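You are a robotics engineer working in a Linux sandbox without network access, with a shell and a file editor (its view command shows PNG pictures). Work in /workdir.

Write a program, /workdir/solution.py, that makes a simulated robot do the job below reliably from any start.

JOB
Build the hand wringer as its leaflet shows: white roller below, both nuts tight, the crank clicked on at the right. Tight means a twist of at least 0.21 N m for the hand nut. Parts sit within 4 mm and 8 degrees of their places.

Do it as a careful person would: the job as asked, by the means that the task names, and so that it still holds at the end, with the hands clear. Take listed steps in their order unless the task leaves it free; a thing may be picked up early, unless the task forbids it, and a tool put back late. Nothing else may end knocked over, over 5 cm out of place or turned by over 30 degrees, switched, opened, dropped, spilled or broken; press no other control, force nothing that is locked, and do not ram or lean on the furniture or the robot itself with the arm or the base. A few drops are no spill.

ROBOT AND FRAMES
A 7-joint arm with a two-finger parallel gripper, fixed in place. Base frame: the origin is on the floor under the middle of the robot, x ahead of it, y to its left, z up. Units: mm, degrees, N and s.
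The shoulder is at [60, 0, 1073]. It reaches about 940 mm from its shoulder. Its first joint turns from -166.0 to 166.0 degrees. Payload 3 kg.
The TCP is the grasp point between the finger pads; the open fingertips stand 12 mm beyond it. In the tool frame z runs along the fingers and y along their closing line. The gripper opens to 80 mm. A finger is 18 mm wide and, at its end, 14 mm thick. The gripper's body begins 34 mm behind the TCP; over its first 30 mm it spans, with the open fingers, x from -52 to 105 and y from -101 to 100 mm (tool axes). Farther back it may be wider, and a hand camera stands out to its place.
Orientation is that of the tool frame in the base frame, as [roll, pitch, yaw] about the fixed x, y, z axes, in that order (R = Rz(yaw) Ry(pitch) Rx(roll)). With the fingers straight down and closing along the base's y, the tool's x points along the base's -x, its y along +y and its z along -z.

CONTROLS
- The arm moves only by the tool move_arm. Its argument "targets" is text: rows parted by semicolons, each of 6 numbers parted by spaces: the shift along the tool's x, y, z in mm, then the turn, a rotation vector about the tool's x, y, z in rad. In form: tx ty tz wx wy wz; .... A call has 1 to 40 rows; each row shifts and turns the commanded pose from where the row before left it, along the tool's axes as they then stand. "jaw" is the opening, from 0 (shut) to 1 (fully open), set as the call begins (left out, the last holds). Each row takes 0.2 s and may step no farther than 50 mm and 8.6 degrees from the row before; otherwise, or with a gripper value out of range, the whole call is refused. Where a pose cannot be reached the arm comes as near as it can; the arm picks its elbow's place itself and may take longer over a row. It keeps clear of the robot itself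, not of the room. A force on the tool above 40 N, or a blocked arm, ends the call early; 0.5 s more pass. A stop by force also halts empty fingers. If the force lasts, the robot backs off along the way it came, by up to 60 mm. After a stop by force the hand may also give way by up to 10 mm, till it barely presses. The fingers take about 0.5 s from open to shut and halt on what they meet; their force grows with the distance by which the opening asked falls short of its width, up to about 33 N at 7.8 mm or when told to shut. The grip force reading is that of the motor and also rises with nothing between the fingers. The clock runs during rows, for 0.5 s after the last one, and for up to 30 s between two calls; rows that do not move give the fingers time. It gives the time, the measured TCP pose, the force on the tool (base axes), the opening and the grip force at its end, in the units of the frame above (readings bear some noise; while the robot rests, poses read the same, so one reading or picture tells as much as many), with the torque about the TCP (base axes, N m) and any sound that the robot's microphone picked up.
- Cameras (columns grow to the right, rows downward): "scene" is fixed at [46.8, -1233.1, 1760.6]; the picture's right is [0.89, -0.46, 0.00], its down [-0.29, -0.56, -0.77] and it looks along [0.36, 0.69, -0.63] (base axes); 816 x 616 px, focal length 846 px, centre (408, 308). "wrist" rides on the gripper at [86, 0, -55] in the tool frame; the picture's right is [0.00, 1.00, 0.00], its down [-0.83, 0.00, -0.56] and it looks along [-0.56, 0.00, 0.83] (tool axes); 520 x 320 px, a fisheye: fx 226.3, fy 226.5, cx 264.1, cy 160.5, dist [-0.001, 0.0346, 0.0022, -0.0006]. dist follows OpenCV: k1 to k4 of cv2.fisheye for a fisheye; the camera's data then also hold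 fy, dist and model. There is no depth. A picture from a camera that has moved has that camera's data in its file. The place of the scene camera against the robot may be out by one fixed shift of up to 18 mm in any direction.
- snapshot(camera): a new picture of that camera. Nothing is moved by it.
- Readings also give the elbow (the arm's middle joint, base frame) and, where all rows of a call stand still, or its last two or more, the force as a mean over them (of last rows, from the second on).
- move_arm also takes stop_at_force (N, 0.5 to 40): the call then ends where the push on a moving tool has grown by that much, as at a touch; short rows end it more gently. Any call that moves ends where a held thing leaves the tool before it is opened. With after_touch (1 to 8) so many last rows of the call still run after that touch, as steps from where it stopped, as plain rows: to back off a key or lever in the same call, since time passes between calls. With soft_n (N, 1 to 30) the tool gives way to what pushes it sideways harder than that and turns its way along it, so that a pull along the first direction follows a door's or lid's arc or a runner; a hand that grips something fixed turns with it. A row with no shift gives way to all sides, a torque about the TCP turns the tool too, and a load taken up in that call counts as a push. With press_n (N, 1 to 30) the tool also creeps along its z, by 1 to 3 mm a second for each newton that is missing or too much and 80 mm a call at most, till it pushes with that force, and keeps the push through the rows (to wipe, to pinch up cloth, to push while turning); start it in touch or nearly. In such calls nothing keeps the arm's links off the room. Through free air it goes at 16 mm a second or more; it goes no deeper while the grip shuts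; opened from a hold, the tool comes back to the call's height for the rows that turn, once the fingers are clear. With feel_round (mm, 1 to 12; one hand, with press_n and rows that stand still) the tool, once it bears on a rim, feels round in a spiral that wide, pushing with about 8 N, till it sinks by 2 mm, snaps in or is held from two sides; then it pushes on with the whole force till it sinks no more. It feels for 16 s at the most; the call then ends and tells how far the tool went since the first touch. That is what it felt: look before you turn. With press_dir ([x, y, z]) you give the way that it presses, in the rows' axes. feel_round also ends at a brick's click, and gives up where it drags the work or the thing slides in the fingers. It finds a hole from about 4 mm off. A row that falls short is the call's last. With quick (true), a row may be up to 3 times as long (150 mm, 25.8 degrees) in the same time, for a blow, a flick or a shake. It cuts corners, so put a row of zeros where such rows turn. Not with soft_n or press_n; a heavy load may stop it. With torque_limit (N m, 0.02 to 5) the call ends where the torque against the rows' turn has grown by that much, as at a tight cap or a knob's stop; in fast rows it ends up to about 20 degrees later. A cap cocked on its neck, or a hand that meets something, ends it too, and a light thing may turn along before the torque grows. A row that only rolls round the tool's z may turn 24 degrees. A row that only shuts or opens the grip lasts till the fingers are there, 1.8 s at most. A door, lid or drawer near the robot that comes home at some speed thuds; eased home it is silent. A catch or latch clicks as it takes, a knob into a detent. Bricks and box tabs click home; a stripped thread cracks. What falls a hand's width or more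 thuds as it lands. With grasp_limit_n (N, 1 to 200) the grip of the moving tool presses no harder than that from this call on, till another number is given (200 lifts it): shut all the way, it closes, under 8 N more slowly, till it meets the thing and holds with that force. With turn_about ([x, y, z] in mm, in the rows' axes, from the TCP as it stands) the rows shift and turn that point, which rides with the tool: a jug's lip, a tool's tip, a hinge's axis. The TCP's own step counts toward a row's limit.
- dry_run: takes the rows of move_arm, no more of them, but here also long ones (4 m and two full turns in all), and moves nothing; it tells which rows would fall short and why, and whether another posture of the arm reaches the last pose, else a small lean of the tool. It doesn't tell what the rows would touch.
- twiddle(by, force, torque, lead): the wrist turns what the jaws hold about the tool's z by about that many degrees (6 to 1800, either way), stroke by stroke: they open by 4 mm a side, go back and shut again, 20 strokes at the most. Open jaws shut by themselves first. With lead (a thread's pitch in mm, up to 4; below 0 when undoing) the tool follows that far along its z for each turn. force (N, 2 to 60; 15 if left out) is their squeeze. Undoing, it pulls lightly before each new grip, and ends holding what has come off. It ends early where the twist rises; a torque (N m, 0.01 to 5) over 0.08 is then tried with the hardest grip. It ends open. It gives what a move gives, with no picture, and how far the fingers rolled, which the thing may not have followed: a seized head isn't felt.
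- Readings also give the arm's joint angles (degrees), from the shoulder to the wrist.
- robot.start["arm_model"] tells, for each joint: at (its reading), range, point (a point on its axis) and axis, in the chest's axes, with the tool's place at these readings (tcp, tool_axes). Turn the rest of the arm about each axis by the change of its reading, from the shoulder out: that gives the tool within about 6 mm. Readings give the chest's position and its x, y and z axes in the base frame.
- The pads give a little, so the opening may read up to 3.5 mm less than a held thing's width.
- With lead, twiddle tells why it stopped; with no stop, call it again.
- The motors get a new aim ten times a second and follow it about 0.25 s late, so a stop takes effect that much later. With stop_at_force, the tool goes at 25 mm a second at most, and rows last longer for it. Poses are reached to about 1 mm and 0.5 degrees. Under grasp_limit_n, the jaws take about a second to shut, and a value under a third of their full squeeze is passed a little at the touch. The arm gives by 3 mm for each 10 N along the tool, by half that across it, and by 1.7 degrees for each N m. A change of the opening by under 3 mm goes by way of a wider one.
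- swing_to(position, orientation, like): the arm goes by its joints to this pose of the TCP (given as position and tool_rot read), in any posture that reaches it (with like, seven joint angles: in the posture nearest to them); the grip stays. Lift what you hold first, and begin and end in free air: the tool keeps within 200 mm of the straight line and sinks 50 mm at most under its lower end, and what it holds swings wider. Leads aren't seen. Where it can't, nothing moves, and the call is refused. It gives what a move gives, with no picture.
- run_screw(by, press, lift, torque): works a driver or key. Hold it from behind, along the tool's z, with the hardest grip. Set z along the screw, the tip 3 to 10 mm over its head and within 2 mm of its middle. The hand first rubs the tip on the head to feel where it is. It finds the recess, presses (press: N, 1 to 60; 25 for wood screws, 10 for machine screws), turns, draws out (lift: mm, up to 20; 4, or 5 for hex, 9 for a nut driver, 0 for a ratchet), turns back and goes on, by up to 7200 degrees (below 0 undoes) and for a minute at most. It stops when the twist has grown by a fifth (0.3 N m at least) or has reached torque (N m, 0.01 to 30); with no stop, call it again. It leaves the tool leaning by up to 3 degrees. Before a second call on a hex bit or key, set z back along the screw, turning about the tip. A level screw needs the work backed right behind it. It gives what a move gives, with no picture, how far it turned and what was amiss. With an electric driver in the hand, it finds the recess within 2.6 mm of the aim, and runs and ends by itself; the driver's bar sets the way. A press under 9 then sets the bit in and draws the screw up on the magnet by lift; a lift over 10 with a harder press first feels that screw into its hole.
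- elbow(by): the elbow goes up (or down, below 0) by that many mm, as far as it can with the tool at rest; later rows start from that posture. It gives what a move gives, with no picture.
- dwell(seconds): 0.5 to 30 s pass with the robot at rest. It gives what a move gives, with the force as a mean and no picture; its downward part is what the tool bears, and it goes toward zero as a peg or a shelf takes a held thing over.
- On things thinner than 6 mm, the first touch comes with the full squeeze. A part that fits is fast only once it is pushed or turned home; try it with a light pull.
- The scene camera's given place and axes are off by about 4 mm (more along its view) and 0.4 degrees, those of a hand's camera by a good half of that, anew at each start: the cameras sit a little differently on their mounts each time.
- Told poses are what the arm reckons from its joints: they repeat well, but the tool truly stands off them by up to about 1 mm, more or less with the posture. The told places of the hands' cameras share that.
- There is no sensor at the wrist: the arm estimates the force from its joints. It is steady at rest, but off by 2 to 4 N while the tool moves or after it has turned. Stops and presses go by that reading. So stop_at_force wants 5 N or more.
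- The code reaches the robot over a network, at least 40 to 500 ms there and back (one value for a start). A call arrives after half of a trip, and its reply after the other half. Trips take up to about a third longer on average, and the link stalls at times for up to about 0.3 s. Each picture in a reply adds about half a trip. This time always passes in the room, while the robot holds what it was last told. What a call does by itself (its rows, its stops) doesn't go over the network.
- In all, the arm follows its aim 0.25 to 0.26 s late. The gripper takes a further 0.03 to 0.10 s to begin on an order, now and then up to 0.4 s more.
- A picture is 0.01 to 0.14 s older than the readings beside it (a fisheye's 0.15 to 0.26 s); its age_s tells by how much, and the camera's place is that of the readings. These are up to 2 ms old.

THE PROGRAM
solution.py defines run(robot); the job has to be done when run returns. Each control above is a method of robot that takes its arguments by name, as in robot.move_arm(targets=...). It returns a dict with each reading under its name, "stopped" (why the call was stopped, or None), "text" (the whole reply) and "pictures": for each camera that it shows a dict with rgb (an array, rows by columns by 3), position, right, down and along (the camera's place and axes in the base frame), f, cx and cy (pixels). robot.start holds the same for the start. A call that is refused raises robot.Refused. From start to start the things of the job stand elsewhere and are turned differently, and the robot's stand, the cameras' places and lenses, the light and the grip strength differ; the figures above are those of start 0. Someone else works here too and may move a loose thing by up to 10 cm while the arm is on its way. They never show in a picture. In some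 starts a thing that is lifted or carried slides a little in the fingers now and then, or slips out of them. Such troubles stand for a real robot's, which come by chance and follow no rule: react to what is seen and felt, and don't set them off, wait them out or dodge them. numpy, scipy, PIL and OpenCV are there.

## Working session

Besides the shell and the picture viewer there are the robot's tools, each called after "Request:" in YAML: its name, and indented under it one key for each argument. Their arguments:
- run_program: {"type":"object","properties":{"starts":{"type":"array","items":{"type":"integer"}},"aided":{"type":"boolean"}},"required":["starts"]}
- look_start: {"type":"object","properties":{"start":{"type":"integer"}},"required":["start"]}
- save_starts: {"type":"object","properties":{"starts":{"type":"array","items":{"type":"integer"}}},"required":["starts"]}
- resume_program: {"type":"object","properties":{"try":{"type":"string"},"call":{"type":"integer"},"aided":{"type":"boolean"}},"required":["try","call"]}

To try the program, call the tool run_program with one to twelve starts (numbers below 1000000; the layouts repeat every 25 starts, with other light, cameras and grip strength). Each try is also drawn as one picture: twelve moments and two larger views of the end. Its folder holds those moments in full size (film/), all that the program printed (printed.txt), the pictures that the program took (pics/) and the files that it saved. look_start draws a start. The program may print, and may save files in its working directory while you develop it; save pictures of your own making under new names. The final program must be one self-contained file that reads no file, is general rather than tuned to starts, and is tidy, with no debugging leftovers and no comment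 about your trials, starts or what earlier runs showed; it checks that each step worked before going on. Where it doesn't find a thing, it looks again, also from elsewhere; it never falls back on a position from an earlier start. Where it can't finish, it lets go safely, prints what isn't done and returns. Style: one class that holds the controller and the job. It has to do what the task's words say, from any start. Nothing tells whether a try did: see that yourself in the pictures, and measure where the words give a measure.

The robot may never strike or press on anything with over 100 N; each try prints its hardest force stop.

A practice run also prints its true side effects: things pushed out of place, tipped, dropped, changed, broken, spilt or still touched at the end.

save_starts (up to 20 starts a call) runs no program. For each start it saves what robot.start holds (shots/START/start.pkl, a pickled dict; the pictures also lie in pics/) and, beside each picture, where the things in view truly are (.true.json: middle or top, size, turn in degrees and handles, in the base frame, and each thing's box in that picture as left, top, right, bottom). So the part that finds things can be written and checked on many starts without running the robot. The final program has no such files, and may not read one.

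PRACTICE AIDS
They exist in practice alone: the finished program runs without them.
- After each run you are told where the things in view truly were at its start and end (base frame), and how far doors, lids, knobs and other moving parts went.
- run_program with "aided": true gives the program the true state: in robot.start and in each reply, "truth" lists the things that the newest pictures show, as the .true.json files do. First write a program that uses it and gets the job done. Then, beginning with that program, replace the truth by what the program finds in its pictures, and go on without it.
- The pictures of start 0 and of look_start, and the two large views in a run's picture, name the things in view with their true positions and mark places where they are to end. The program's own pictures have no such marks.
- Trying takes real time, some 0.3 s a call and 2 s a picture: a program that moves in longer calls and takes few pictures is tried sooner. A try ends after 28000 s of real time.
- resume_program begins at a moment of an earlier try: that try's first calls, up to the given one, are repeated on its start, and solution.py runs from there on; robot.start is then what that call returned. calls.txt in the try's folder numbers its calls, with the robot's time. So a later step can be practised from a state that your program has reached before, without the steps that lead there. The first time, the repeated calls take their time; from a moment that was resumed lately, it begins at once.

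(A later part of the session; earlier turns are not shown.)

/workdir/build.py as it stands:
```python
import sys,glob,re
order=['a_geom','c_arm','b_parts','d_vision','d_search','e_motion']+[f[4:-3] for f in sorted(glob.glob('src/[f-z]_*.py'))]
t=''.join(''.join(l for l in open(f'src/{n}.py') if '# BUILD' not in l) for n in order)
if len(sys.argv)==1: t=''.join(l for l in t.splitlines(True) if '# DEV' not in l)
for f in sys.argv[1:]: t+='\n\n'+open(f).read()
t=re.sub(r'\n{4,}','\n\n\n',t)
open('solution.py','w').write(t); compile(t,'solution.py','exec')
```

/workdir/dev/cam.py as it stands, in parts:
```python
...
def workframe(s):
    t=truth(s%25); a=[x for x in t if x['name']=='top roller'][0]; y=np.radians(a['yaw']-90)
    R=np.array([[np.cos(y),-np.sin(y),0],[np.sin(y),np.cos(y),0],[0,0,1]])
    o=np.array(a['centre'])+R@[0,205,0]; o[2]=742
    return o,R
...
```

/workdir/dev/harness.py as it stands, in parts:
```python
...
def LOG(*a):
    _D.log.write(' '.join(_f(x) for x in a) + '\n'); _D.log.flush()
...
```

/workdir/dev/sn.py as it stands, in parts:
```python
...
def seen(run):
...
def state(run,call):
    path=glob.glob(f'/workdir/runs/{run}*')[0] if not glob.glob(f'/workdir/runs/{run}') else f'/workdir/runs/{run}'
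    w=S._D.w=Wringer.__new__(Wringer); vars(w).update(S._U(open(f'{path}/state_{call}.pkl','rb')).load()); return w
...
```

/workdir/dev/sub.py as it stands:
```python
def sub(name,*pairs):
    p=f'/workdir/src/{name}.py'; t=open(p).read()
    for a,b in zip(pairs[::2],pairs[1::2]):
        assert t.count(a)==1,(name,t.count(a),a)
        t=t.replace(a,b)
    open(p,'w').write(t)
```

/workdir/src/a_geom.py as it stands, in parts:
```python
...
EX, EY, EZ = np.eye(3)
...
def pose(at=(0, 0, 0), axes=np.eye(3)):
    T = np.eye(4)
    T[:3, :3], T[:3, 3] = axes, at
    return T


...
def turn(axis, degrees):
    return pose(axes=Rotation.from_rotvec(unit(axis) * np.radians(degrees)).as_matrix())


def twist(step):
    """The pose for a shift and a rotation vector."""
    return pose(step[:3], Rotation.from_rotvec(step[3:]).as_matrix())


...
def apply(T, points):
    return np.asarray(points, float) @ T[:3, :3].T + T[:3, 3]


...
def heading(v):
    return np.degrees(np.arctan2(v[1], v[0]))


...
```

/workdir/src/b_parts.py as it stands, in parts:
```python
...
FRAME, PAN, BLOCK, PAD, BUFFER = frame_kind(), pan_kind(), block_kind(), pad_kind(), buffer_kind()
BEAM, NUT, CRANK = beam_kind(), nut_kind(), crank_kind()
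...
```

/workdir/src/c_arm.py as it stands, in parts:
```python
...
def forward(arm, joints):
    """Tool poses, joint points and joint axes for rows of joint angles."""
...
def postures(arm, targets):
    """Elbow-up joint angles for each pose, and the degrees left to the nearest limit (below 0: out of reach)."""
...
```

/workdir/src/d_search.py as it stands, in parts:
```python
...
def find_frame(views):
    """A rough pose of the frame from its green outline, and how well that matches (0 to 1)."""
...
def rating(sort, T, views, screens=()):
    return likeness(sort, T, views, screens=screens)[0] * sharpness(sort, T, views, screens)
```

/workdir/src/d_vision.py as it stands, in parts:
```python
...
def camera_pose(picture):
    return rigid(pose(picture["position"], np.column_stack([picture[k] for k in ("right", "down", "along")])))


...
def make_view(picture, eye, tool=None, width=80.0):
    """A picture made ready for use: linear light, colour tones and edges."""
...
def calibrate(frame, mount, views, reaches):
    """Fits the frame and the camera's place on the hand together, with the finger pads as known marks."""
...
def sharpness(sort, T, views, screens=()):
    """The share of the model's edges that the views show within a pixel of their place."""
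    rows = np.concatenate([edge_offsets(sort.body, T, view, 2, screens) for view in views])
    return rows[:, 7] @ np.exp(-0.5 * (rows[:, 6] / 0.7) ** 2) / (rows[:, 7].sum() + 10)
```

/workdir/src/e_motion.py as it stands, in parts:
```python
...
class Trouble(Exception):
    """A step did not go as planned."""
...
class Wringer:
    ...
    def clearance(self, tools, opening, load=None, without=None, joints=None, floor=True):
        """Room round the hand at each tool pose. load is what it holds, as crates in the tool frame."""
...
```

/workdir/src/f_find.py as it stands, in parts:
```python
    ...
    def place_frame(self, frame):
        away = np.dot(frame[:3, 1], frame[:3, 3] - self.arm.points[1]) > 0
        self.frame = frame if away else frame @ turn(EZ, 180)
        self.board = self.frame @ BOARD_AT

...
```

View /workdir/v/a.png

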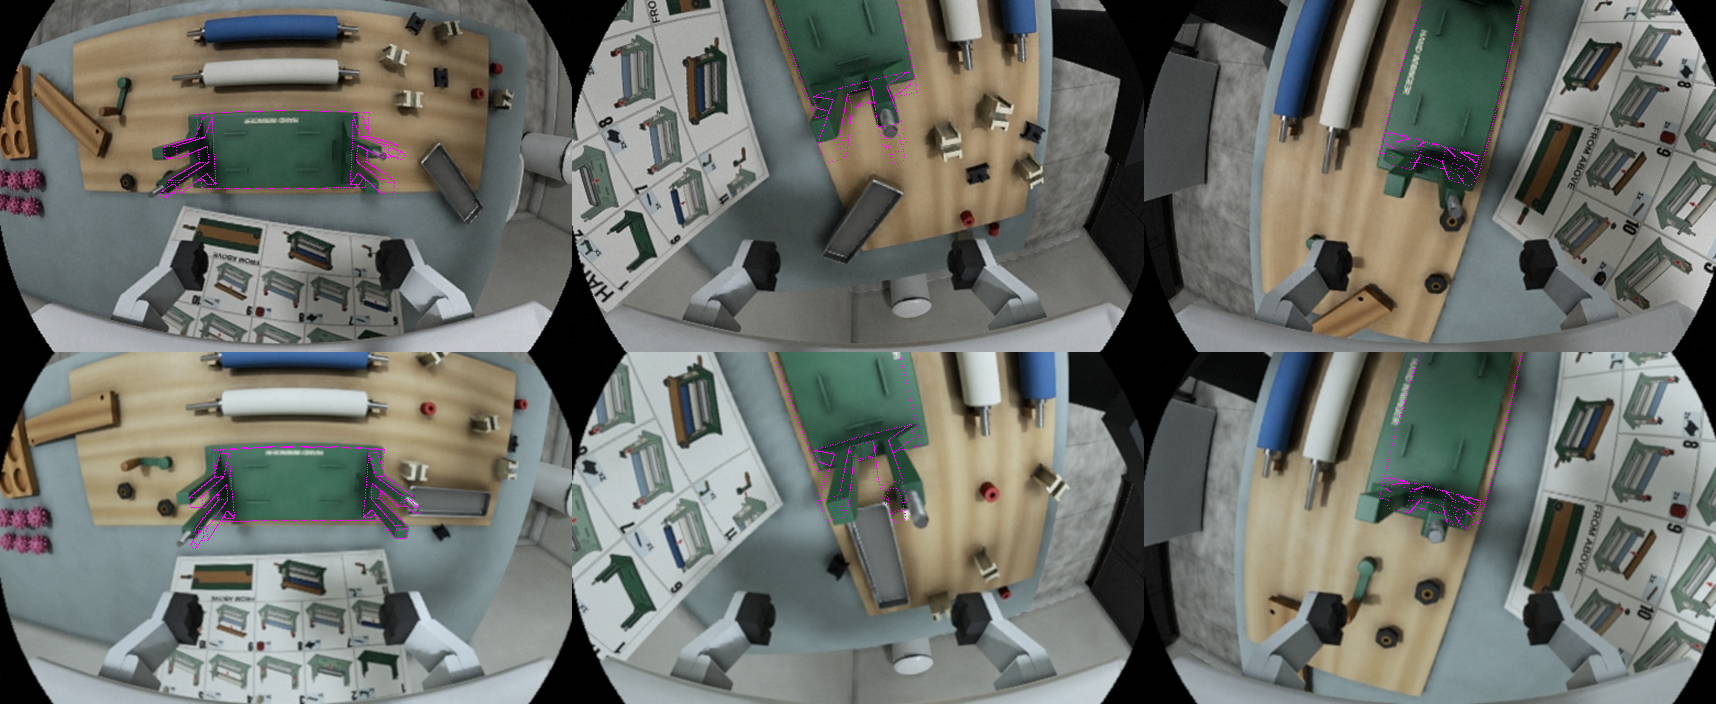

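```bash
cd /workdir/dev; export OMP_NUM_THREADS=1 OPENBLAS_NUM_THREADS=1; cat > t8.py <<'EOF'
from sn import *
def one(path):
    run=path.split('/')[-1]; D=seen(run); P=D.pics[:5]
    told=inv(P[0]['tool'])@camera_pose(P[0]['pic']); n=int(run.split('start')[1])%25; o,R=C.workframe(n); W=pose(o,R)
    V=[make_view(p['pic'],p['tool']@told,p['tool'],p['width']) for p in P]
    def err(T):
        if T[:3,0]@R[:,0]<0: T=T@turn(EZ,180)
        return np.r_[(inv(W)@T)[:3,3],heading((inv(W)@T)[:3,0])].round(1)
    t0=time.time(); A,m=find_frame(V[:1]); B,m2=find_frame(V); t1=time.time()
    F,M=calibrate(B,told,V,(12,10,8,6,4,3,2,1.5))
    for v in V: v.eye=v.tool@M; v.wood=D.wood.copy(); v.masks.clear()
    return f'{run} one {err(A)} {m:.2f} all {err(B)} {m2:.2f} {t1-t0:.0f}s cal {err(F)} sharp {sharpness(FRAME,F,V):.2f} rate {rating(FRAME,F,V):.2f} min {min(sharpness(FRAME,F,[v]) for v in V):.2f} mount {(inv(told)@M)[:3,3].round(1)}'
if __name__=='__main__':
    import multiprocessing as mp
    cv2.setNumThreads(1)
    with mp.Pool(2) as P:
        for o in P.imap(one,sorted(sum((glob.glob(f'/workdir/runs/{a}*') for a in sys.argv[1:]),[]))): print(o,flush=True)
EOF
python t8.py 020 019 010 008
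```

```text
008_start1 one [ 1.2 -2.6  1.6 -0. ] 0.91 all [ 0.2 -1.7  1.7 -0. ] 0.91 1s cal [ 0.2 -0.9  0.1  0. ] sharp 0.78 rate 0.47 min 0.70 mount [-1.1 -1.1  5.3]
008_start17 one [ -0.2   7.  -10.9  -0. ] 0.92 all [ 0.2  0.9 -8.2 -0. ] 0.87 1s cal [ 0.1 -0.6  1.3 -0.1] sharp 0.79 rate 0.48 min 0.74 mount [-0.2 -1.2 -7.1]
008_start2 one [ -1.   -1.6 -11.8  -0. ] 0.92 all [ -2.1  -1.3 -10.8  -0. ] 0.90 1s cal [-0.7 -1.3  1.1  0.1] sharp 0.79 rate 0.46 min 0.72 mount [-1.8  1.2 -4.7]
010_start21 one [-0.9 -0.2 -9.1 -0. ] 0.91 all [-0.2 -1.4 -4.1 -0. ] 0.90 1s cal [ 0.2 -0.6  1.  -0. ] sharp 0.78 rate 0.45 min 0.70 mount [-0.5  1.7  0.2]
010_start4 one [  2.2   0.9 -10.6  -0. ] 0.91 all [ 0.5  0.4 -6.1 -0.5] 0.89 1s cal [-0.7  0.   0.4 -0. ] sharp 0.80 rate 0.49 min 0.75 mount [ 1.   0.4 -1.2]
010_start8 one [-1.1  0.2 -9.5 -0. ] 0.90 all [-1.7  0.5 -4.8 -0. ] 0.88 1s cal [-0.1  0.6  0.6  0.1] sharp 0.74 rate 0.40 min 0.62 mount [-0.8 -0.9  5.6]
019_start1 one [ 0.8 -1.9  0.2 -0. ] 0.91 all [-0.2 -1.9  0.2 -0. ] 0.91 1s cal [ 0.2 -0.9  0.1  0. ] sharp 0.78 rate 0.47 min 0.71 mount [-1.1 -1.1  5.4]
019_start3 one [ -0.5   2.  -14.8  -0. ] 0.90 all [-1.7  0.9 -9.9 -0. ] 0.89 2s cal [-0.7 -0.1  0.6  0. ] sharp 0.75 rate 0.39 min 0.72 mount [-0.3  0.  -3.6]
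019_start8 one [ -1.8   1.3 -12.5  -0. ] 0.89 all [-1.7  0.6 -5.  -0. ] 0.88 1s cal [-0.1  0.7  0.6  0.1] sharp 0.75 rate 0.40 min 0.65 mount [-0.8 -0.9  5.7]
020_start0 one [ -4.1  -1.2 -10.7  -0. ] 0.90 all [ -3.5  -1.  -11.6   0.5] 0.87 2s cal [-0.8 -0.1 -0.3  0. ] sharp 0.78 rate 0.46 min 0.70 mount [-1.9  1.5  0.1]
020_start12 one [  0.7   3.1 -12.9  -0. ] 0.91 all [-0.   1.9 -8.  -0. ] 0.89 1s cal [ 1.   0.1  0.5 -0. ] sharp 0.74 rate 0.39 min 0.68 mount [ 0.6 -1.1 -7.1]
020_start14 one [ -0.8   2.3 -16.5  -0. ] 0.91 all [-0.8  1.2 -9.3 -0. ] 0.89 2s cal [-0.4  0.5  0.6 -0. ] sharp 0.75 rate 0.41 min 0.70 mount [-0.4  0.3 -0.2]
020_start15 one [  3.5  -2.5 -11.   -0. ] 0.90 all [ 1.2 -1.8 -8.1 -1. ] 0.88 2s cal [ 0.6 -0.9 -0.2  0. ] sharp 0.80 rate 0.48 min 0.75 mount [ 1.6  3.1 -0.3]
020_start16 one [ 1.3 -2.1 -9.8 -0. ] 0.92 all [ 0.4 -1.2 -5.5 -0. ] 0.91 2s cal [-0.3 -1.   0.3  0. ] sharp 0.77 rate 0.45 min 0.66 mount [ 0.4  2.2 -0.3]
020_start20 one [ -0.8   3.5 -14.6   1. ] 0.91 all [-2.5  1.  -7.4 -0. ] 0.90 2s cal [-1.7  0.3  0.8  0.1] sharp 0.78 rate 0.46 min 0.73 mount [-0.6  0.5 -5.3]
020_start21 one [ 0.1 -0.5 -7.7 -0. ] 0.92 all [-1.  -0.6 -4.5 -0. ] 0.90 2s cal [ 0.2 -0.6  0.8 -0. ] sharp 0.77 rate 0.45 min 0.71 mount [-0.5  1.7  0.2]
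020_start24 one [ -2.7   2.8 -13.5   0.5] 0.89 all [-2.8  1.5 -6.2  1.5] 0.84 2s cal [-0.8 -0.1  1.2 -0. ] sharp 0.78 rate 0.46 min 0.70 mount [-1.4 -0.1  0.5]
020_start5 one [ 7.   0.6 -2.9  0. ] 0.92 all [ 2.  -0.4 -3.2 -2. ] 0.87 2s cal [ 1.2 -0.4  0.7 -0. ] sharp 0.79 rate 0.45 min 0.73 mount [ 3.1 -0.  -0.3]
020_start6 one [-1.3  0.1 -9.1  0.5] 0.92 all [-0.5  0.6 -5.4 -0. ] 0.91 2s cal [-0.9  0.4  0.9  0. ] sharp 0.80 rate 0.48 min 0.76 mount [ 0.7 -0.2 -1.2]
020_start7 one [-1.  -1.6 -7.5 -0. ] 0.91 all [-2.  -0.6 -7.5 -0. ] 0.89 2s cal [0.  0.3 1.  0. ] sharp 0.79 rate 0.46 min 0.70 mount [-2.7  1.2  0.9]
020_start9 one [ -0.4  -1.7 -16.   -0. ] 0.92 all [ 0.   0.8 -9.8 -0. ] 0.90 2s cal [0.7 0.6 0.4 0. ] sharp 0.77 rate 0.43 min 0.72 mount [ 0.4  3.9 -3.2]
```

```bash
cd /workdir && python - <<'EOF'
import sys; sys.path.insert(0,'/workdir/dev')
from sub import sub
sub('f_find','''find_frame(views[-2:])
                if match > 0.6:''','''find_frame(views[-1:])
                if match > 0.7:''',
'''        frame, self.mount = calibrate(self.frame, self.told_mount, views, (12, 10, 8, 6, 4, 3, 2, 1.5))
        self.place_frame(frame)
''','''        readings = [calibrate(rough, self.told_mount, views) for rough in (self.frame, find_frame(views)[0])]
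        LOG("calibrations", np.array([reading[0] for reading in readings]))  # DEV
        match, frame, self.mount = max(readings, key=lambda reading: reading[0])
        if match < 0.62:
            raise Trouble("the frame does not look as it should")
        self.place_frame(frame)
''','''        if sharpness(FRAME, self.frame, views) < 0.45:
            raise Trouble("the frame does not look as it should")
''','')
sub('d_vision','''def calibrate(frame, mount, views, reaches):
    """Fits the frame and the camera's place on the hand together, with the finger pads as known marks."""''',
'''def calibrate(frame, mount, views):
    """Fits the frame and the camera's place on the hand together, with the finger pads as known marks.
    Gives how well they fit, and the two poses."""''',
'''    for reach in reaches:
        all_rows, J = [], []''','''    for reach in (12, 10, 8, 6, 4, 3, 2, 1.5):
        all_rows, J = [], []''',
'''    return frame @ twist(moves[:6]), mount @ twist(moves[6:])''','''    frame = frame @ twist(moves[:6])
    return sharpness(FRAME, frame, views), frame, mount @ twist(moves[6:])''')
EOF
sed -i "s/s\/, 'stopped in row.\*\/\//&; s\/.'stops so far.*\/\//" lh
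./lg 020_start5 . 200 | awk '/MARK right hand/{f=1} f' | sed "s/{'mean force[^}]*}//" | head -24; echo; ./lg 020_start9 . 200 | awk '/built top beam/{f=1} f' | sed "s/{'mean force[^}]*}//"| head -12; echo;  ./lg 020_start0 . 230 | grep -B12 -A3 -m1 "40 N" | sed "s/{'mean force[^}]*}//"
```

```text
== MARK right hand nut call 452 cpu 153
   c453 t853 move_ jaw=1.00 [-125.0 -20.8 226.9] F [-2.30 -0.10 -1.20] w 79.50  
   c454 t855 swing  [86.4 53.9 239.1] F [-2.20 -0.80 1.20] w 79.50  
   c455 t857 swing  [307.7 8.60 231.0] F [-1.00 1.00 2.30] w 79.50  
   c456 t858 swing  [307.2 8.02 88.7] F [-4.20 1.80 2.80] w 79.50  
   c458 t860 move_ jaw=0.62 [307.0 8.12 88.7] F [-4.00 2.20 2.30] w 49.60  
   c459 t864 swing  [303.0 18.2 91.4] F [-1.70 -1.40 1.80] w 49.60  
   c460 t867 swing  [292.9 31.6 98.8] F [-0.80 -2.80 -2.00] w 49.60  
   c461 t868 move_  [292.7 31.2 58.2] F [-0.20 -1.00 0.80] w 49.60  
 #115 kept hand nut [302.8 43.9 -0.21 -0.00 0.00 50.1] score 0.33 pics [97, 98]
   last view 0.28 truth off [-0.88 0.82 -0.67]
plan 21.43 grip [-0.00 -0.00 15.9 180.0 -20.0 0.00] skew [0.00 0.00 0.00] open 50 direct False change 0.78 0.21
   c463 t871 move_ stop_at_force=10 [298.0 39.7 58.5] F [-1.20 -2.50 -0.80] w 49.60 {'stopped': 'stopped in row 3: the arm was blocked (forearm on something outside); the commanded pose is now the mea
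   c464 t872 move_  [288.3 26.5 99.5] F [-3.50 -0.60 -1.40] w 49.60 {'hardest press of base, trunk or arm so far': '45 N', 'stops so far': 1} 
TROUBLE the fingers met something on their way to the hand nut
   c465 t876 move_ jaw=1.00 [288.4 26.6 99.6] F [-3.80 -1.10 -2.10] w 79.50  
   c466 t880 swing  [304.4 13.7 91.6] F [-2.00 -1.70 -0.00] w 79.50 {'hardest press of base, trunk or arm so far': '45 N', 'stops so far': 1} 
   c467 t884 swing  [307.3 8.72 88.2] F [-2.50 2.50 1.40] w 79.50 {'hardest press of base, trunk or arm so far': '45 N', 'stops so far': 1} 
   c469 t885 move_ jaw=0.62 [307.2 8.62 88.0] F [-3.10 2.60 0.80] w 49.60  
   c470 t892 swing  [289.8 35.1 108.4] F [-1.40 0.30 -0.80] w 49.60 {'hardest press of base, trunk or arm so far': '45 N', 'stops so far': 1} 
   c471 t893 move_  [290.1 35.7 68.3] F [-1.70 -0.60 -0.80] w 49.60 {'stopped': 'stopped in row 3: the arm was blocked (forearm on something outside); the commanded pose is now the measured one', 'har
TROUBLE the arm met something (stopped in row 3: the arm was blocked (forearm on something outside); the commanded pose is now the measured one)
   c472 t895 move_  [289.6 35.5 126.6] F [-4.10 0.30 0.20] w 49.60 {'hardest press of base, trunk or arm so far': '45 N', 'stops so far': 2} 
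   c473 t897 swing  [157.3 2.32 270.0] F [-1.40 -1.60 -2.00] w 49.60 {'hardest press of base, trunk or arm so far': '45 N', 'stops so far': 2} 

 #93 built top beam [1.61 3.26 158.7 0.09 0.22 0.09] score 0.62 pics [77]
  truth top beam [-0.93 3.06 165.7] 0 45.00 [901.0, 915.0]
   c329 t637 swing  [-0.21 6.42 256.0] F [-5.30 2.76 2.00] w 79.60  
 #94 frame frame [0.02 2.41 0.01 -0.00 -0.00 -0.01] score 0.20 L2359 pics [77, 78]
 #95 built top beam [-0.55 0.84 158.4 -0.12 -0.05 0.11] score 0.65 pics [77, 78]
  truth top beam [-0.95 0.65 165.7] 0 45.00 [901.0, 915.0]
== MARK left hand nut call 330 cpu 138
TROUBLE there is no clear way for the arm
TROUBLE there is no clear way for the arm
TROUBLE there is no clear way for the arm
TROUBLE there is no clear way for the arm
TROUBLE there is no clear way for the arm

  truth pressure pad [-124.5 -0.07 139.1] 0 -90.00 [868.0, 894.0]
== MARK right pressure pad call 217 cpu 155
   c218 t427 swing  [-126.4 1.51 230.2] F [0.00 0.60 0.30] w 80.00  
   c219 t430 swing  [-108.2 -1.16 341.1] F [1.00 1.20 0.80] w 80.00  
   c220 t432 swing  [-120.9 -267.1 227.3] F [-1.10 0.70 0.70] w 80.00  
   c221 t435 swing  [-142.1 -293.3 85.1] F [-0.50 1.70 0.80] w 80.00  
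   c223 t436 move_ jaw=0.33 [-142.2 -293.3 85.1] F [-0.80 1.10 0.90] w 26.50  
   c224 t441 swing  [-147.8 -283.6 60.8] F [1.10 2.00 1.90] w 26.50  
 #69 kept pressure pad [-135.3 -261.1 -6.25 0.16 -31.5 77.4] score 0.33 pics [54, 55]
   last view 0.30 truth off [-0.05 -0.37 1.37]
plan 77.56 grip [-0.00 -0.00 27.0 -180.0 -20.0 -150.0] skew [0.00 0.00 0.00] open 26 direct False change 0.83 0.91
   c226 t447 move_ stop_at_force=10 [-138.7 -275.6 16.7] F [-0.40 0.00 -0.90] w 26.50  
   c227 t448 move_ jaw=0.00 [-138.2 -274.7 17.7] F [-0.10 -0.10 -0.40] w 6.90 g 32.90 {'stopped': 'stopped in row 1: the force on the tool passed its limit at 40 N (the readings are from after the stop); the commanded pose is now 
   c228 t449 move_  [-139.9 -276.5 61.7] F [-0.20 0.00 -0.40] w 6.90 {'stops so far': '1, the hardest at 40 N'} 
 #70 held pressure pad [-137.0 -261.8 38.6 0.83 -31.8 77.3] score 0.20 pics [56]
   slide [-0.68 -0.01 -0.44 0.00 -0.51 0.00] [0.20 0.19 0.21 0.16] truth off [0.20 0.18 -1.72]
```

```bash
cd /workdir && ./lh 020_start14 . 215 | awk '/MARK crank/{f=1} f' | grep -vE "move_  \[|collect|found|jaw=|POSTURE|last view|kept|frame frame" | uniq | head -64
```

```text
== MARK crank call 511 cpu 163
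plan 38.92 grip [-0.00 -0.00 15.9 180.0 20.0 180.0] skew [0.00 0.00 0.00] open 40 direct True change 0.89 0.60
   c520 t1120 move_ stop_at_force=10 [296.7 -18.2 16.0] F [-0.57 0.99 0.20] w 40.00  
 #128 held crank [299.5 -18.3 43.8 -0.10 0.68 -178.7] score 0.22 pics [102]
   slide [-0.39 -0.00 -0.04 -0.00 0.58 0.00] [0.22 0.24 0.27 0.26] truth off [-0.70 -0.75 0.18]
 #129 held crank [176.7 0.21 70.8 179.8 85.2 179.9] score 0.21 pics [103]
   slide [-6.45 -0.01 6.01 0.00 4.88 0.02] [0.14 0.21 0.20 0.21] truth off [6.74 -0.88 -7.99]
== MARK lined call 530 cpu 165
   c531 t1137 move_ stop_at_force=6 [182.0 -0.51 86.2] F [0.85 0.00 -0.40] w 21.10 {'stopped': "stopped in row 8: touch"
   c532 t1143 move_ press_n=12 feel_round=3 press_dir=[0.427, -0.004, 0.904] [175.3 -1.23 81.9] F [1.63 -0.07 -0.10] w 20.90 {'stopped': 'stopped in row 10: it sank and bears again, or is held from two sides', 'mean
   c533 t1148 move_ press_n=12 feel_round=3 press_dir=[0.431, -0.004, 0.903] [174.5 3.15 81.2] F [0.00 -0.85 0.10] w 20.90 {'stopped': 'stopped in row 10: it sank and bears again, or is held from two sides', 'mean f
offset [5.45 3.15 1.70]
   c534 t1151 move_ stop_at_force=7 [178.8 3.23 81.6] F [0.14 -0.71 -2.40] w 20.90 {'stopped': "stopped in row 7: touch"
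offset [5.05 3.22 6.01]
   c535 t1152 move_ stop_at_force=12 [199.0 3.54 82.6] F [0.71 0.71 -1.20] w 20.90  
 #131 held crank [177.2 -0.41 65.9 -0.14 85.1 0.23] score 0.16 pics [104]
   slide [-7.40 -0.02 7.53 0.01 -5.04 0.03] [0.11 0.16 0.15 0.16] truth off [15.1 -0.25 -17.3]
 #133 held crank [180.1 -0.09 76.7 -153.6 89.8 -153.3] score 0.22 pics [105]
   slide [-0.18 -0.01 0.09 0.01 -0.09 0.04] [0.22 0.20 0.18 0.22] truth off [15.2 -0.23 -16.7]
== MARK lined call 544 cpu 165
   c545 t1164 move_ stop_at_force=6 [179.7 -0.75 97.3] F [-0.43 -0.99 -1.00] w 20.90 {'stopped': "stopped in row 10: touch"
   c546 t1181 move_ press_n=14 feel_round=5 press_dir=[0.345, -0.001, 0.938] [170.4 4.22 109.4] F [7.77 -6.51 6.20] w 20.90 {'mean force': [4.85, -6.31, 1.25], 'the tool went since the first touch': [-3.4, 9.5, 11.9
   c547 t1190 move_ press_n=14 feel_round=5 press_dir=[0.373, -0.004, 0.928] [155.6 8.75 108.9] F [1.13 -0.71 -0.30] w 20.90 {'stopped': 'stopped in row 10: it sank and bears again, or is held from two sides', 'mean
offset [-12.5 8.73 -21.7]
   c548 t1192 move_ stop_at_force=7 [166.4 8.46 109.7] F [-0.92 1.06 -2.00] w 20.90  
offset [-13.3 8.43 -10.8]
   c549 t1195 move_ stop_at_force=12 [203.0 8.92 109.9] F [0.78 0.21 0.20] w 20.90  
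 #135 held crank [180.9 -0.10 76.3 -14.2 89.5 -14.2] score 0.13 pics [106]
   slide [-0.68 0.00 -0.48 -0.01 -0.46 -0.01] [0.13 0.14 0.13 0.16] truth off [19.0 -0.36 -23.9]
== MARK lined call 554 cpu 166
   c555 t1203 move_ stop_at_force=6 [177.1 0.03 96.5] F [2.19 -0.50 0.20] w 20.90 {'stopped': "stopped in row 11: touch"
   c556 t1220 move_ press_n=17 feel_round=5 press_dir=[0.339, -0.002, 0.941] [170.6 -3.34 106.8] F [8.83 -5.32 3.00] w 20.90 {'mean force': [6.11, -6.47, 1.9], 'the tool went since the first touch': [-6.8, 2.1, 10.5
   c557 t1232 move_ press_n=17 feel_round=5 press_dir=[0.391, -0.01, 0.92] [162.2 -2.76 117.3] F [1.55 -0.99 1.30] w 20.90 {'stopped': 'stopped in row 10: it sank and bears again, or is held from two sides', 'mean f
offset [-20.5 -2.78 -14.4]
   c558 t1234 move_ stop_at_force=7 [173.2 -3.41 116.0] F [-0.07 -0.21 -0.70] w 20.90  
offset [-19.2 -3.44 -3.40]
   c559 t1236 move_ stop_at_force=12 [202.7 -2.69 115.9] F [-1.20 0.64 -2.50] w 20.90  
TROUBLE the crank does not click on
 #137 held crank [299.4 -19.5 45.3 -0.37 -29.9 -179.1] score 0.21 pics [107]
   slide [12.9 -0.01 2.74 0.00 -29.9 0.03] [0.11 0.16 0.19 0.21] truth off [3.57 -0.08 -3.10]
   c564 t1247 move_ stop_at_force=7 [303.0 -19.1 22.8] F [2.19 1.34 0.60] w 20.90  
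plan 38.44 grip [-0.00 0.00 15.4 180.0 20.0 180.0] skew [0.00 0.00 0.00] open 40 direct True change 1.00 0.01
   c578 t1270 move_ stop_at_force=10 [304.2 -19.9 16.4] F [1.20 -0.78 -0.70] w 40.00  
 #140 held crank [306.4 -20.4 44.5 -0.16 -5.88 -179.5] score 0.29 pics [111]
   slide [0.13 0.00 0.01 -0.00 -6.03 0.00] [0.17 0.25 0.22 0.29] truth off [-0.48 -1.05 3.97]
TROUBLE the crank sits badly in the fingers
 #141 held crank [304.6 -20.3 40.9 -0.32 0.07 -179.6] score 0.27 pics [112]
   slide [0.34 0.00 -0.28 -0.00 -0.12 -0.00] [0.27 0.23 0.27 0.26] truth off [-1.38 -0.98 4.81]
   c585 t1278 move_ stop_at_force=7 [304.5 -19.2 16.6] F [-0.99 0.71 -0.00] w 21.10  
plan 38.67 grip [0.00 0.00 15.7 180.0 20.0 180.0] skew [0.00 0.00 0.00] open 40 direct True change 0.28 0.37
   c598 t1302 move_ stop_at_force=10 [303.9 -19.8 16.4] F [1.63 -0.36 0.90] w 39.80  
 #144 held crank [299.1 -21.0 39.0 -0.33 4.62 179.8] score 0.30 pics [116]
   slide [-8.15 -0.01 8.12 0.00 4.54 0.02] [0.19 0.23 0.30 0.30] truth off [7.19 -0.72 -9.92]
 #145 held crank [180.6 0.09 77.2 -34.5 89.9 -34.4] score 0.14 pics [117]
   slide [-0.07 -0.00 0.04 0.00 -0.10 0.01] [0.14 0.18 0.17 0.14] truth off [8.95 -0.59 -10.0]
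== MARK lined call 608 cpu 173
   c609 t1319 move_ stop_at_force=6 [182.6 -0.34 88.0] F [0.21 0.07 -2.10] w 20.90 {'stopped': "stopped in row 8: touch"
   c610 t1327 move_ press_n=12 feel_round=3 press_dir=[0.418, -0.002, 0.908] [180.9 -6.42 87.1] F [1.62 -0.78 -1.30] w 20.90 {'stopped': 'stopped in row 10: it sank and bears again, or is held from two sides', 'mean
   c611 t1345 move_ press_n=12 feel_round=3 press_dir=[0.418, -0.009, 0.909] [180.4 -5.78 87.4] F [7.71 0.06 0.20] w 20.90 {'mean force': [5.42, -5.54, 0.51], 'the tool went since the first touch': [0.0, 0.8, 0.1]} 
offset [0.48 -5.79 6.63]
   c612 t1346 move_ stop_at_force=12 [195.1 -5.46 86.8] F [-0.28 -0.71 -2.30] w 20.90  
 #147 held crank [186.2 -0.14 83.5 0.54 69.9 0.78] score 0.20 pics [118]
   slide [10.7 0.00 -6.12 -0.00 -20.1 0.00] [0.08 0.16 0.17 0.20] truth off [-0.73 -0.50 4.55]
TROUBLE the crank sits badly in the fingers
```

```bash
cd /workdir && cat > dev/s1.py <<'EOF'
import re,glob,sys,numpy as np
np.set_printoptions(suppress=True,precision=1,linewidth=200)
A={}
for path in sorted(sum((glob.glob(f'/workdir/runs/{a}*') for a in sys.argv[1:]),[])):
    if path[-11:] in('020_start20','020_start21'): continue
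    L=open(path+'/log.txt').read()
    for m in re.finditer(r'#(\d+) held ([a-z ]+) \[.*\n   slide \[(.*?)\] \[(.*?)\] truth off \[(.*?)\]',L):
        s,sc,o=(np.array(m[k].split(),float) for k in (3,4,5))
        A.setdefault(m[2],[]).append(np.r_[o,sc[0]])
        if (np.linalg.norm(s[:3])>2.2 or abs(s[4])>4 or np.linalg.norm(o)>(6 if m[2]=='crank' else 3.5)) and not path.endswith(('020_start14','019_start3')): print(path[-11:],m[1],m[2],s[[0,2,4]],m[4],o)
for k,v in A.items(): v=np.array(v); print(k,len(v),'med',np.median(v[:,:3],0),'mad',1.48*np.median(abs(v-np.median(v,0)),0)[:3],'score %.2f %.2f'%tuple(np.percentile(v[:,3],[10,50])))
EOF
python dev/s1.py 019 020; for r in 0 6 7 12 14 15 16 24; do ./lh 020_start$r . 150 | awk '/MARK crank/{f=1} f' | grep -E "^plan|held crank|slide|^offset|built|truth crank" | tail -9 | sed -E 's/skew.*direct//; s/held crank \[[^]]*\]//; s/ 0.00//g' | tr '\n' ' ' | cut -c1-620; echo; done
```

```text
/019_start1 70 pressure pad [-0.3  4.4  0. ] 0.12 0.29 0.17 0.19 [-0.4  0.  -1.4]
/020_start0 95 top beam [-1.8 -3.8  4.1] 0.01 0.04 0.03 0.04 0.01 0.01 [11.3 -7.5 45.3]
020_start15 30 drain pan [ 0.2 -2.9 -2. ] 0.29 0.32 0.17 0.17 [ 1.4  0.7 -0.7]
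/020_start5 41 hand nut [-8.4  9.1 11.8] 0.25 0.33 0.19 0.22 [ 7.3  0.7 -8.1]
/020_start7 45 bearing block [-1.8 -0.5 -0.1] 0.07 0.11 0.11 0.12 0.16 0.18 [-2.5 -1.2  2.3]
drain pan 29 med [ 0.2 -0.2 -0.4] mad [0.9 0.5 0.9] score 0.29 0.35
bearing block 118 med [ 0.4 -0.   0. ] mad [0.5 0.6 0.6] score 0.38 0.45
white roller 26 med [ 0.2  0.1 -0.1] mad [0.9 0.4 0.7] score 0.33 0.58
blue roller 27 med [-0.3 -0.   0.3] mad [1.1 0.5 0.6] score 0.61 0.69
pressure pad 58 med [ 0.1 -0.1 -0.1] mad [0.6 0.6 0.6] score 0.17 0.23
buffer 52 med [ 0.6 -0.2 -0.3] mad [0.7 0.5 0.7] score 0.33 0.43
top beam 29 med [-0.  -0.1  0.1] mad [1.  0.5 0.5] score 0.42 0.55
hand nut 66 med [-0.2  0.   0.1] mad [0.8 0.6 0.6] score 0.25 0.32
crank 90 med [ 0.1  0.5 -0.3] mad [0.7 0.7 0.9] score 0.16 0.23
plan 39.16 grip [-0.00 16.2 180.0 -50.0]  True change 0.36 0.09  #136  score 0.27 pics [120]    slide [0.31 0.11 0.03 -0.04 2.03 0.17] [0.27 0.29 0.27 0.27] truth off [1.03 0.26 1.02]  #137  score 0.22 pics [121]    slide [-0.24 0.02 0.81 -0.03 2.12 0.08] [0.22 0.22 0.22 0.22] truth off [0.48 0.93 0.94] offset [-0.43 -0.89 -1.59] offset [-0.83 -0.69 -1.49]  #140 built crank [153.4 -0.30 77.8 -89.4 89.7 -89.2] score 0.28 pics [122]   truth crank [184.2 0.03 51.3] 90 7.00 [755.0, 831.0] 

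plan 50.31 grip [0.00 16.4 -180.0 -40.0 20.0]  True change 0.93 0.13  #122  score 0.36 pics [102]    slide [-0.51 -0.04 -0.05 -0.02 1.23 -0.01] [0.36 0.36 0.36 0.36] truth off [-0.00 -0.19 1.10]  #123  score 0.30 pics [103]    slide [0.01 -0.03 0.10 0.01 0.43 -0.09] [0.30 0.30 0.21 0.20] truth off [-0.17 0.35 1.44] offset [-0.98 0.13 -1.61] offset [-0.99 -0.17 0.49]  #126 built crank [154.1 0.17 77.7 -88.6 88.1 -88.4] score 0.32 pics [104]   truth crank [183.0 -0.57 50.3] 90 90.00 [754.0, 832.0] 

plan 39.36 grip [0.00 -0.00 16.3 180.0 -30.0]  True change 2.97 3.02  #109  score 0.44 pics [94]    slide [0.89 -0.07 -0.66 -0.01 1.31 -0.18] [0.44 0.33 0.44 0.19] truth off [-0.19 -0.19 2.68]  #110  score 0.39 pics [95]    slide [-0.01 -0.00 0.06 -0.15 -0.00] [0.39 0.40 0.37 0.26] truth off [-1.08 0.45 2.39] offset [-0.08 0.03 -1.48] offset [-0.18 0.52 2.26]  #113 built crank [154.5 -0.16 77.5 -90.8 89.0 -90.6] score 0.36 pics [96]   truth crank [182.5 -0.25 50.2] 90 -135.00 [755.0, 831.0] 

plan 48.43 grip [-0.00 -0.00 16.3 -180.0 -40.0 20.0]  True change 1.02 0.65  #128  score 0.30 pics [101]    slide [0.31 -0.09 0.74 0.09 0.20 -0.13] [0.30 0.31 0.23 0.22] truth off [0.97 -0.56 0.59]  #129  score 0.24 pics [102]    slide [-0.29 0.01 0.34 -0.04 0.07 0.02] [0.24 0.24 0.19 0.12] truth off [-0.09 0.22 1.02] offset [-0.41 -0.03 -2.20] offset [-0.41 0.33 -1.99]  #132 built crank [153.3 -0.07 77.6 78.1 89.6 78.1] score 0.23 pics [103]   truth crank [181.1 0.51 50.3] 90 46.00 [755.0, 831.0] 

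   slide [-7.12 0.01 6.52 -0.00 4.86 -0.03] [0.24 0.30 0.20 0.31] truth off [6.52 -0.83 -8.54]  #153  score 0.21 pics [124]    slide [5.16 -5.54 -0.00 0.45 -0.01] [0.15 0.17 0.14 0.21] truth off [2.28 -0.37 -3.57] offset [0.51 -0.46 -3.54] offset [1.41 -0.11 0.49]  #156 built crank [154.1 -0.27 77.5 -108.1 89.7 -108.2] score 0.18 pics [125]   truth crank [182.2 -0.06 50.6] 90 -136.00 [755.0, 831.0]  #158 built crank [154.4 -0.19 77.8 -96.6 89.7 -96.6] score 0.18 pics [125, 126]   truth crank [182.5 -0.04 50.6] 90 -136.00 [755.0, 831.0] 

plan 66.47 grip [-0.00 15.9 180.0 -50.0]  True change 1.43 0.52  #144  score 0.28 pics [125]    slide [-0.65 -0.11 1.40 0.09 2.56 -0.25] [0.28 0.30 0.28 0.27] truth off [1.65 0.40 1.95]  #145  score 0.26 pics [126]    slide [-0.48 0.01 0.27 -0.07 1.69 -0.09] [0.26 0.28 0.29 0.26] truth off [-0.23 -1.63 2.54] offset [-1.56 -1.09 -4.98] offset [-1.66 -0.62 -1.03]  #148 built crank [153.4 0.04 77.4 88.9 85.3 89.0] score 0.30 pics [127]   truth crank [184.0 3.43 51.3] 90 44.00 [754.0, 832.0] 

plan 38.99 grip [-0.00 16.0 180.0 -40.0]  True change 0.89 0.13  #122  score 0.35 pics [101]    slide [0.22 0.06 0.43 -0.02 2.83 0.14] [0.35 0.35 0.34 0.19] truth off [0.61 0.91 2.51]  #123  score 0.32 pics [102]    slide [-0.09 -0.01 0.73 0.01 -0.15 0.05] [0.32 0.32 0.32 0.16] truth off [-0.09 -0.68 1.37] offset [0.48 -0.04 -3.04] offset [-0.02 0.30 1.70]  #126 built crank [153.4 -0.40 77.5 -88.1 89.6 -88.0] score 0.27 pics [103]   truth crank [182.6 -0.07 50.4] 90 -136.00 [755.0, 831.0] 

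plan 39.58 grip [-0.00 16.6 180.0 -40.0]  True change 0.46 0.18  #114  score 0.29 pics [104]    slide [0.43 -0.00 0.37 -0.01 2.40] [0.29 0.29 0.16 0.18] truth off [0.41 -0.50 2.31]  #115  score 0.32 pics [105]    slide [0.07 0.01 -0.04 0.02 0.45 -0.02] [0.32 0.34 0.34 0.19] truth off [-0.48 -0.44 3.07] offset [-0.47 -0.36 -2.25] offset [-0.77 0.28 0.64]  #118 built crank [153.7 -0.61 78.0 -55.5 89.8 -55.4] score 0.30 pics [106]   truth crank [182.7 -1.03 50.2] 90 -136.00 [755.0, 831.0] 
```

View /workdir/runs/020_start5/film.png

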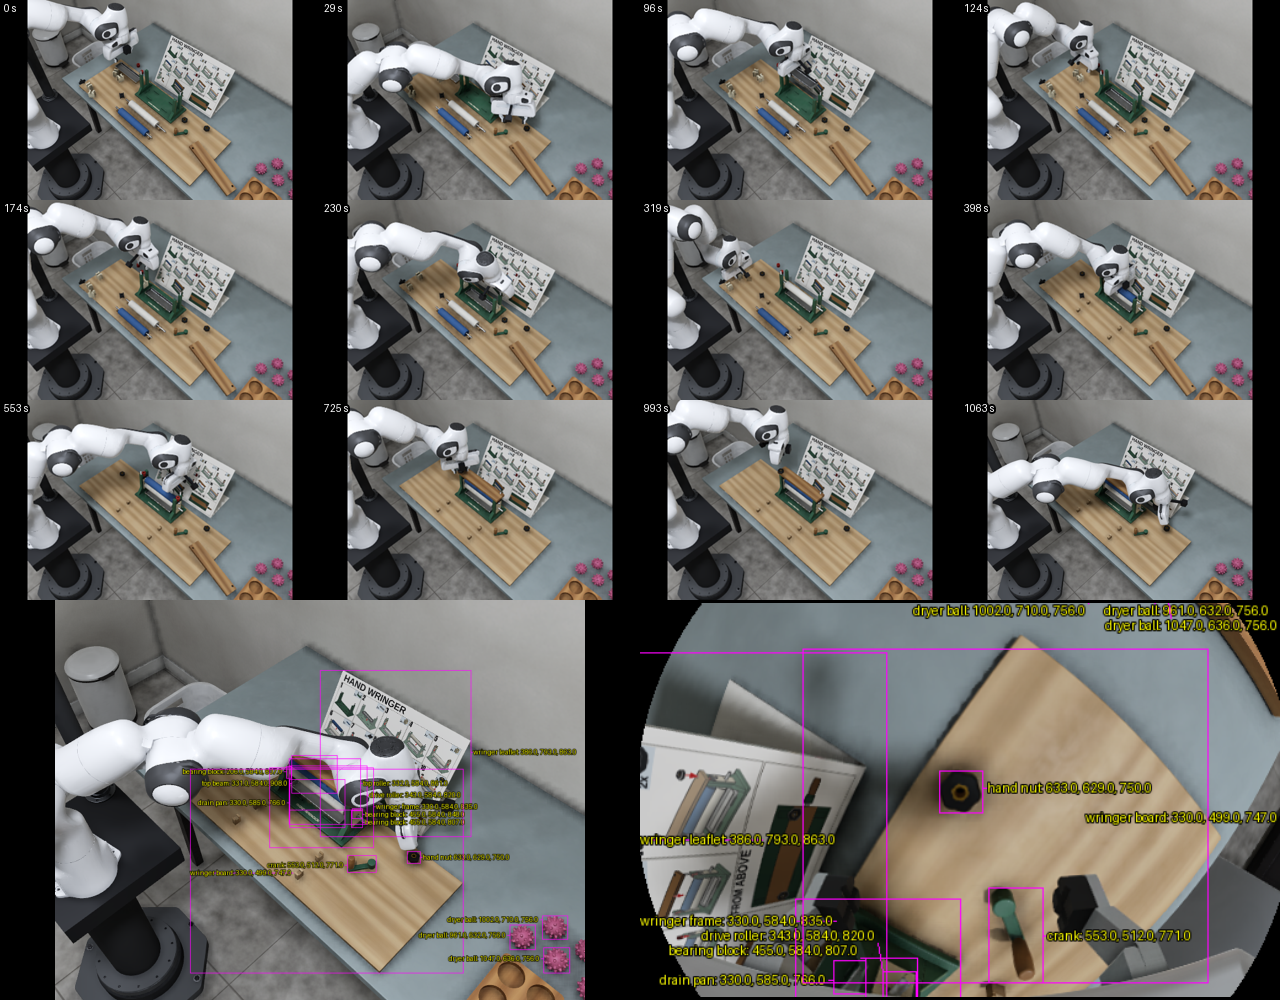

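```bash
cd /workdir && python build.py dev/harness.py; sed -n 463,464p runs/020_start5/calls.txt | cut -c1-200; grep -E "blocked" runs/020_start5/log.txt | grep " c[0-9]" | cut -c1-90; grep -c POSTURE runs/020_start5/log.txt; cd dev; cat > q.py <<'EOF'
from sn import *
D=seen('020_start5'); w=state('020_start5',452)
T0=D.pics[98]['tool']
for p in ((292.7,31.2,58.2),(298,39.7,58.5),(290.1,35.7,68.3),(302.8,43.9,15.9)):
    T=T0.copy(); T[:3,3]=apply(w.frame,p); q,r=postures(w.arm,T); _,P,A=forward(w.arm,q); P,A=P[0],A[0]
    F=pose(P[5],np.column_stack([np.cross(A[5],A[4]),A[5],A[4]]))
    print(q,r,w.clearance(T,50,joints=q,floor=False,without=[x for x in w.loose if x.kind is NUT][0]),'wrist',apply(inv(w.frame),P[5]),'elbow',apply(inv(w.frame),P[3]))
    print('   stud',apply(inv(F)@w.frame,[(125,20.5,187),(145,-29,172),(145,29,172),(0,-29,172)]).ravel(), apply(inv(F),P[[3,4,6]]).ravel())
print(inv(w.frame)@w.card)
print(w.arm.points, w.arm.axes)
EOF
python q.py; ls ../runs/020_start5/film ../runs/020_start5/pics | head -20
```

```text
463 870.8 s move_arm
464 871.9 s move_arm
   c463 t871 move_ stop_at_force=10 [298.0 39.7 58.5] F [-1.20 -2.50 -0.80] w 49.60 {'stop
   c471 t893 move_  [290.1 35.7 68.3] F [-1.70 -0.60 -0.80] w 49.60 {'stopped': 'stopped i
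   c486 t934 move_  [290.1 36.3 67.6] F [-1.70 -0.80 -0.40] w 49.60 {'stopped': 'stopped i
   c501 t976 move_  [290.5 36.1 67.5] F [-1.20 0.60 -0.70] w 49.60 {'stopped': 'stopped in
   c516 t1019 move_  [290.7 35.4 67.4] F [-1.90 0.00 -1.40] w 49.60 {'stopped': 'stopped i
   c531 t1060 move_  [290.1 35.6 67.6] F [0.60 -1.90 -0.70] w 49.60 {'stopped': 'stopped i
1
[[  47.42   66.09    0.     60.2     2.     33.63 -184.38]] [24.62] [11.65] wrist [189.51 -82.92 222.31] elbow [ -53.36 -346.49  383.03]
   stud [ 13.39 117.12  46.95  37.32  68.02  37.41  13.46 108.17  71.79  99.09 172.58 -41.82] [  82.39   -2.86 -384.04    0.      0.     -0.    -14.05    0.01  137.85]
[[  47.53   69.18    0.     54.3     1.8    36.43 -184.06]] [24.3] [10.23] wrist [195.16 -74.76 222.59] elbow [ -52.21 -344.3   365.56]
   stud [ 20.75 115.52  38.59  44.41  66.55  27.72  22.08 106.49  63.37 101.76 171.65 -54.09] [  82.4    -2.57 -384.04    0.     -0.     -0.     -7.29    0.01  138.37]
[[  47.76   65.25    0.     60.19    1.75   34.47 -183.83]] [25.17] [7.48] wrist [187.52 -79.   232.38] elbow [ -55.34 -345.77  387.75]
   stud [ 22.14 112.6   51.95  46.32  63.73  41.79  22.65 103.51  76.74 106.09 169.2  -37.77] [  82.4    -2.5  -384.04    0.      0.      0.    -12.02    0.01  138.04]
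[[  47.47   79.09    0.     42.24    1.75   38.58 -184.03]] [12.24] [11.95] wrist [199.99 -70.59 179.99] elbow [ -51.11 -343.63  309.13]
   stud [-10.92 117.24  10.26  12.33  68.29  -1.5   -8.66 108.2   34.97  66.53 173.43 -85.37] [  82.4    -2.5  -384.04    0.      0.      0.     -2.09    0.01  138.55]
[[  1.    -0.04  -0.03  60.42]
 [  0.05   0.87   0.5  112.3 ]
 [  0.    -0.5    0.87  -7.11]
 [  0.     0.     0.     1.  ]]
[[  60.      0.28 1072.9 ]
 [  60.      0.28 1072.9 ]
 [  57.29  -14.02 1388.6 ]
 [  69.43   67.47 1392.4 ]
 [ 122.47  423.15 1234.4 ]
 [ 122.47  423.15 1234.4 ]
 [ 135.5   510.35 1127.5 ]] [[ 0.    0.    1.  ]
 [-0.98  0.18  0.  ]
 [-0.01 -0.05  1.  ]
 [-0.99  0.15 -0.  ]
 [ 0.12  0.8  -0.59]
 [-0.99  0.15  0.  ]
 [ 0.    0.   -1.  ]]
../runs/020_start5/film:
00_0s.png
01_29s.png
02_96s.png
03_124s.png
04_174s.png
05_230s.png
06_319s.png
07_398s.png
08_553s.png
09_725s.png
10_993s.png
11_1063s.png

../runs/020_start5/pics:
000_scene.json
000_scene.png
000_wrist.json
000_wrist.png
003_wrist.json
```

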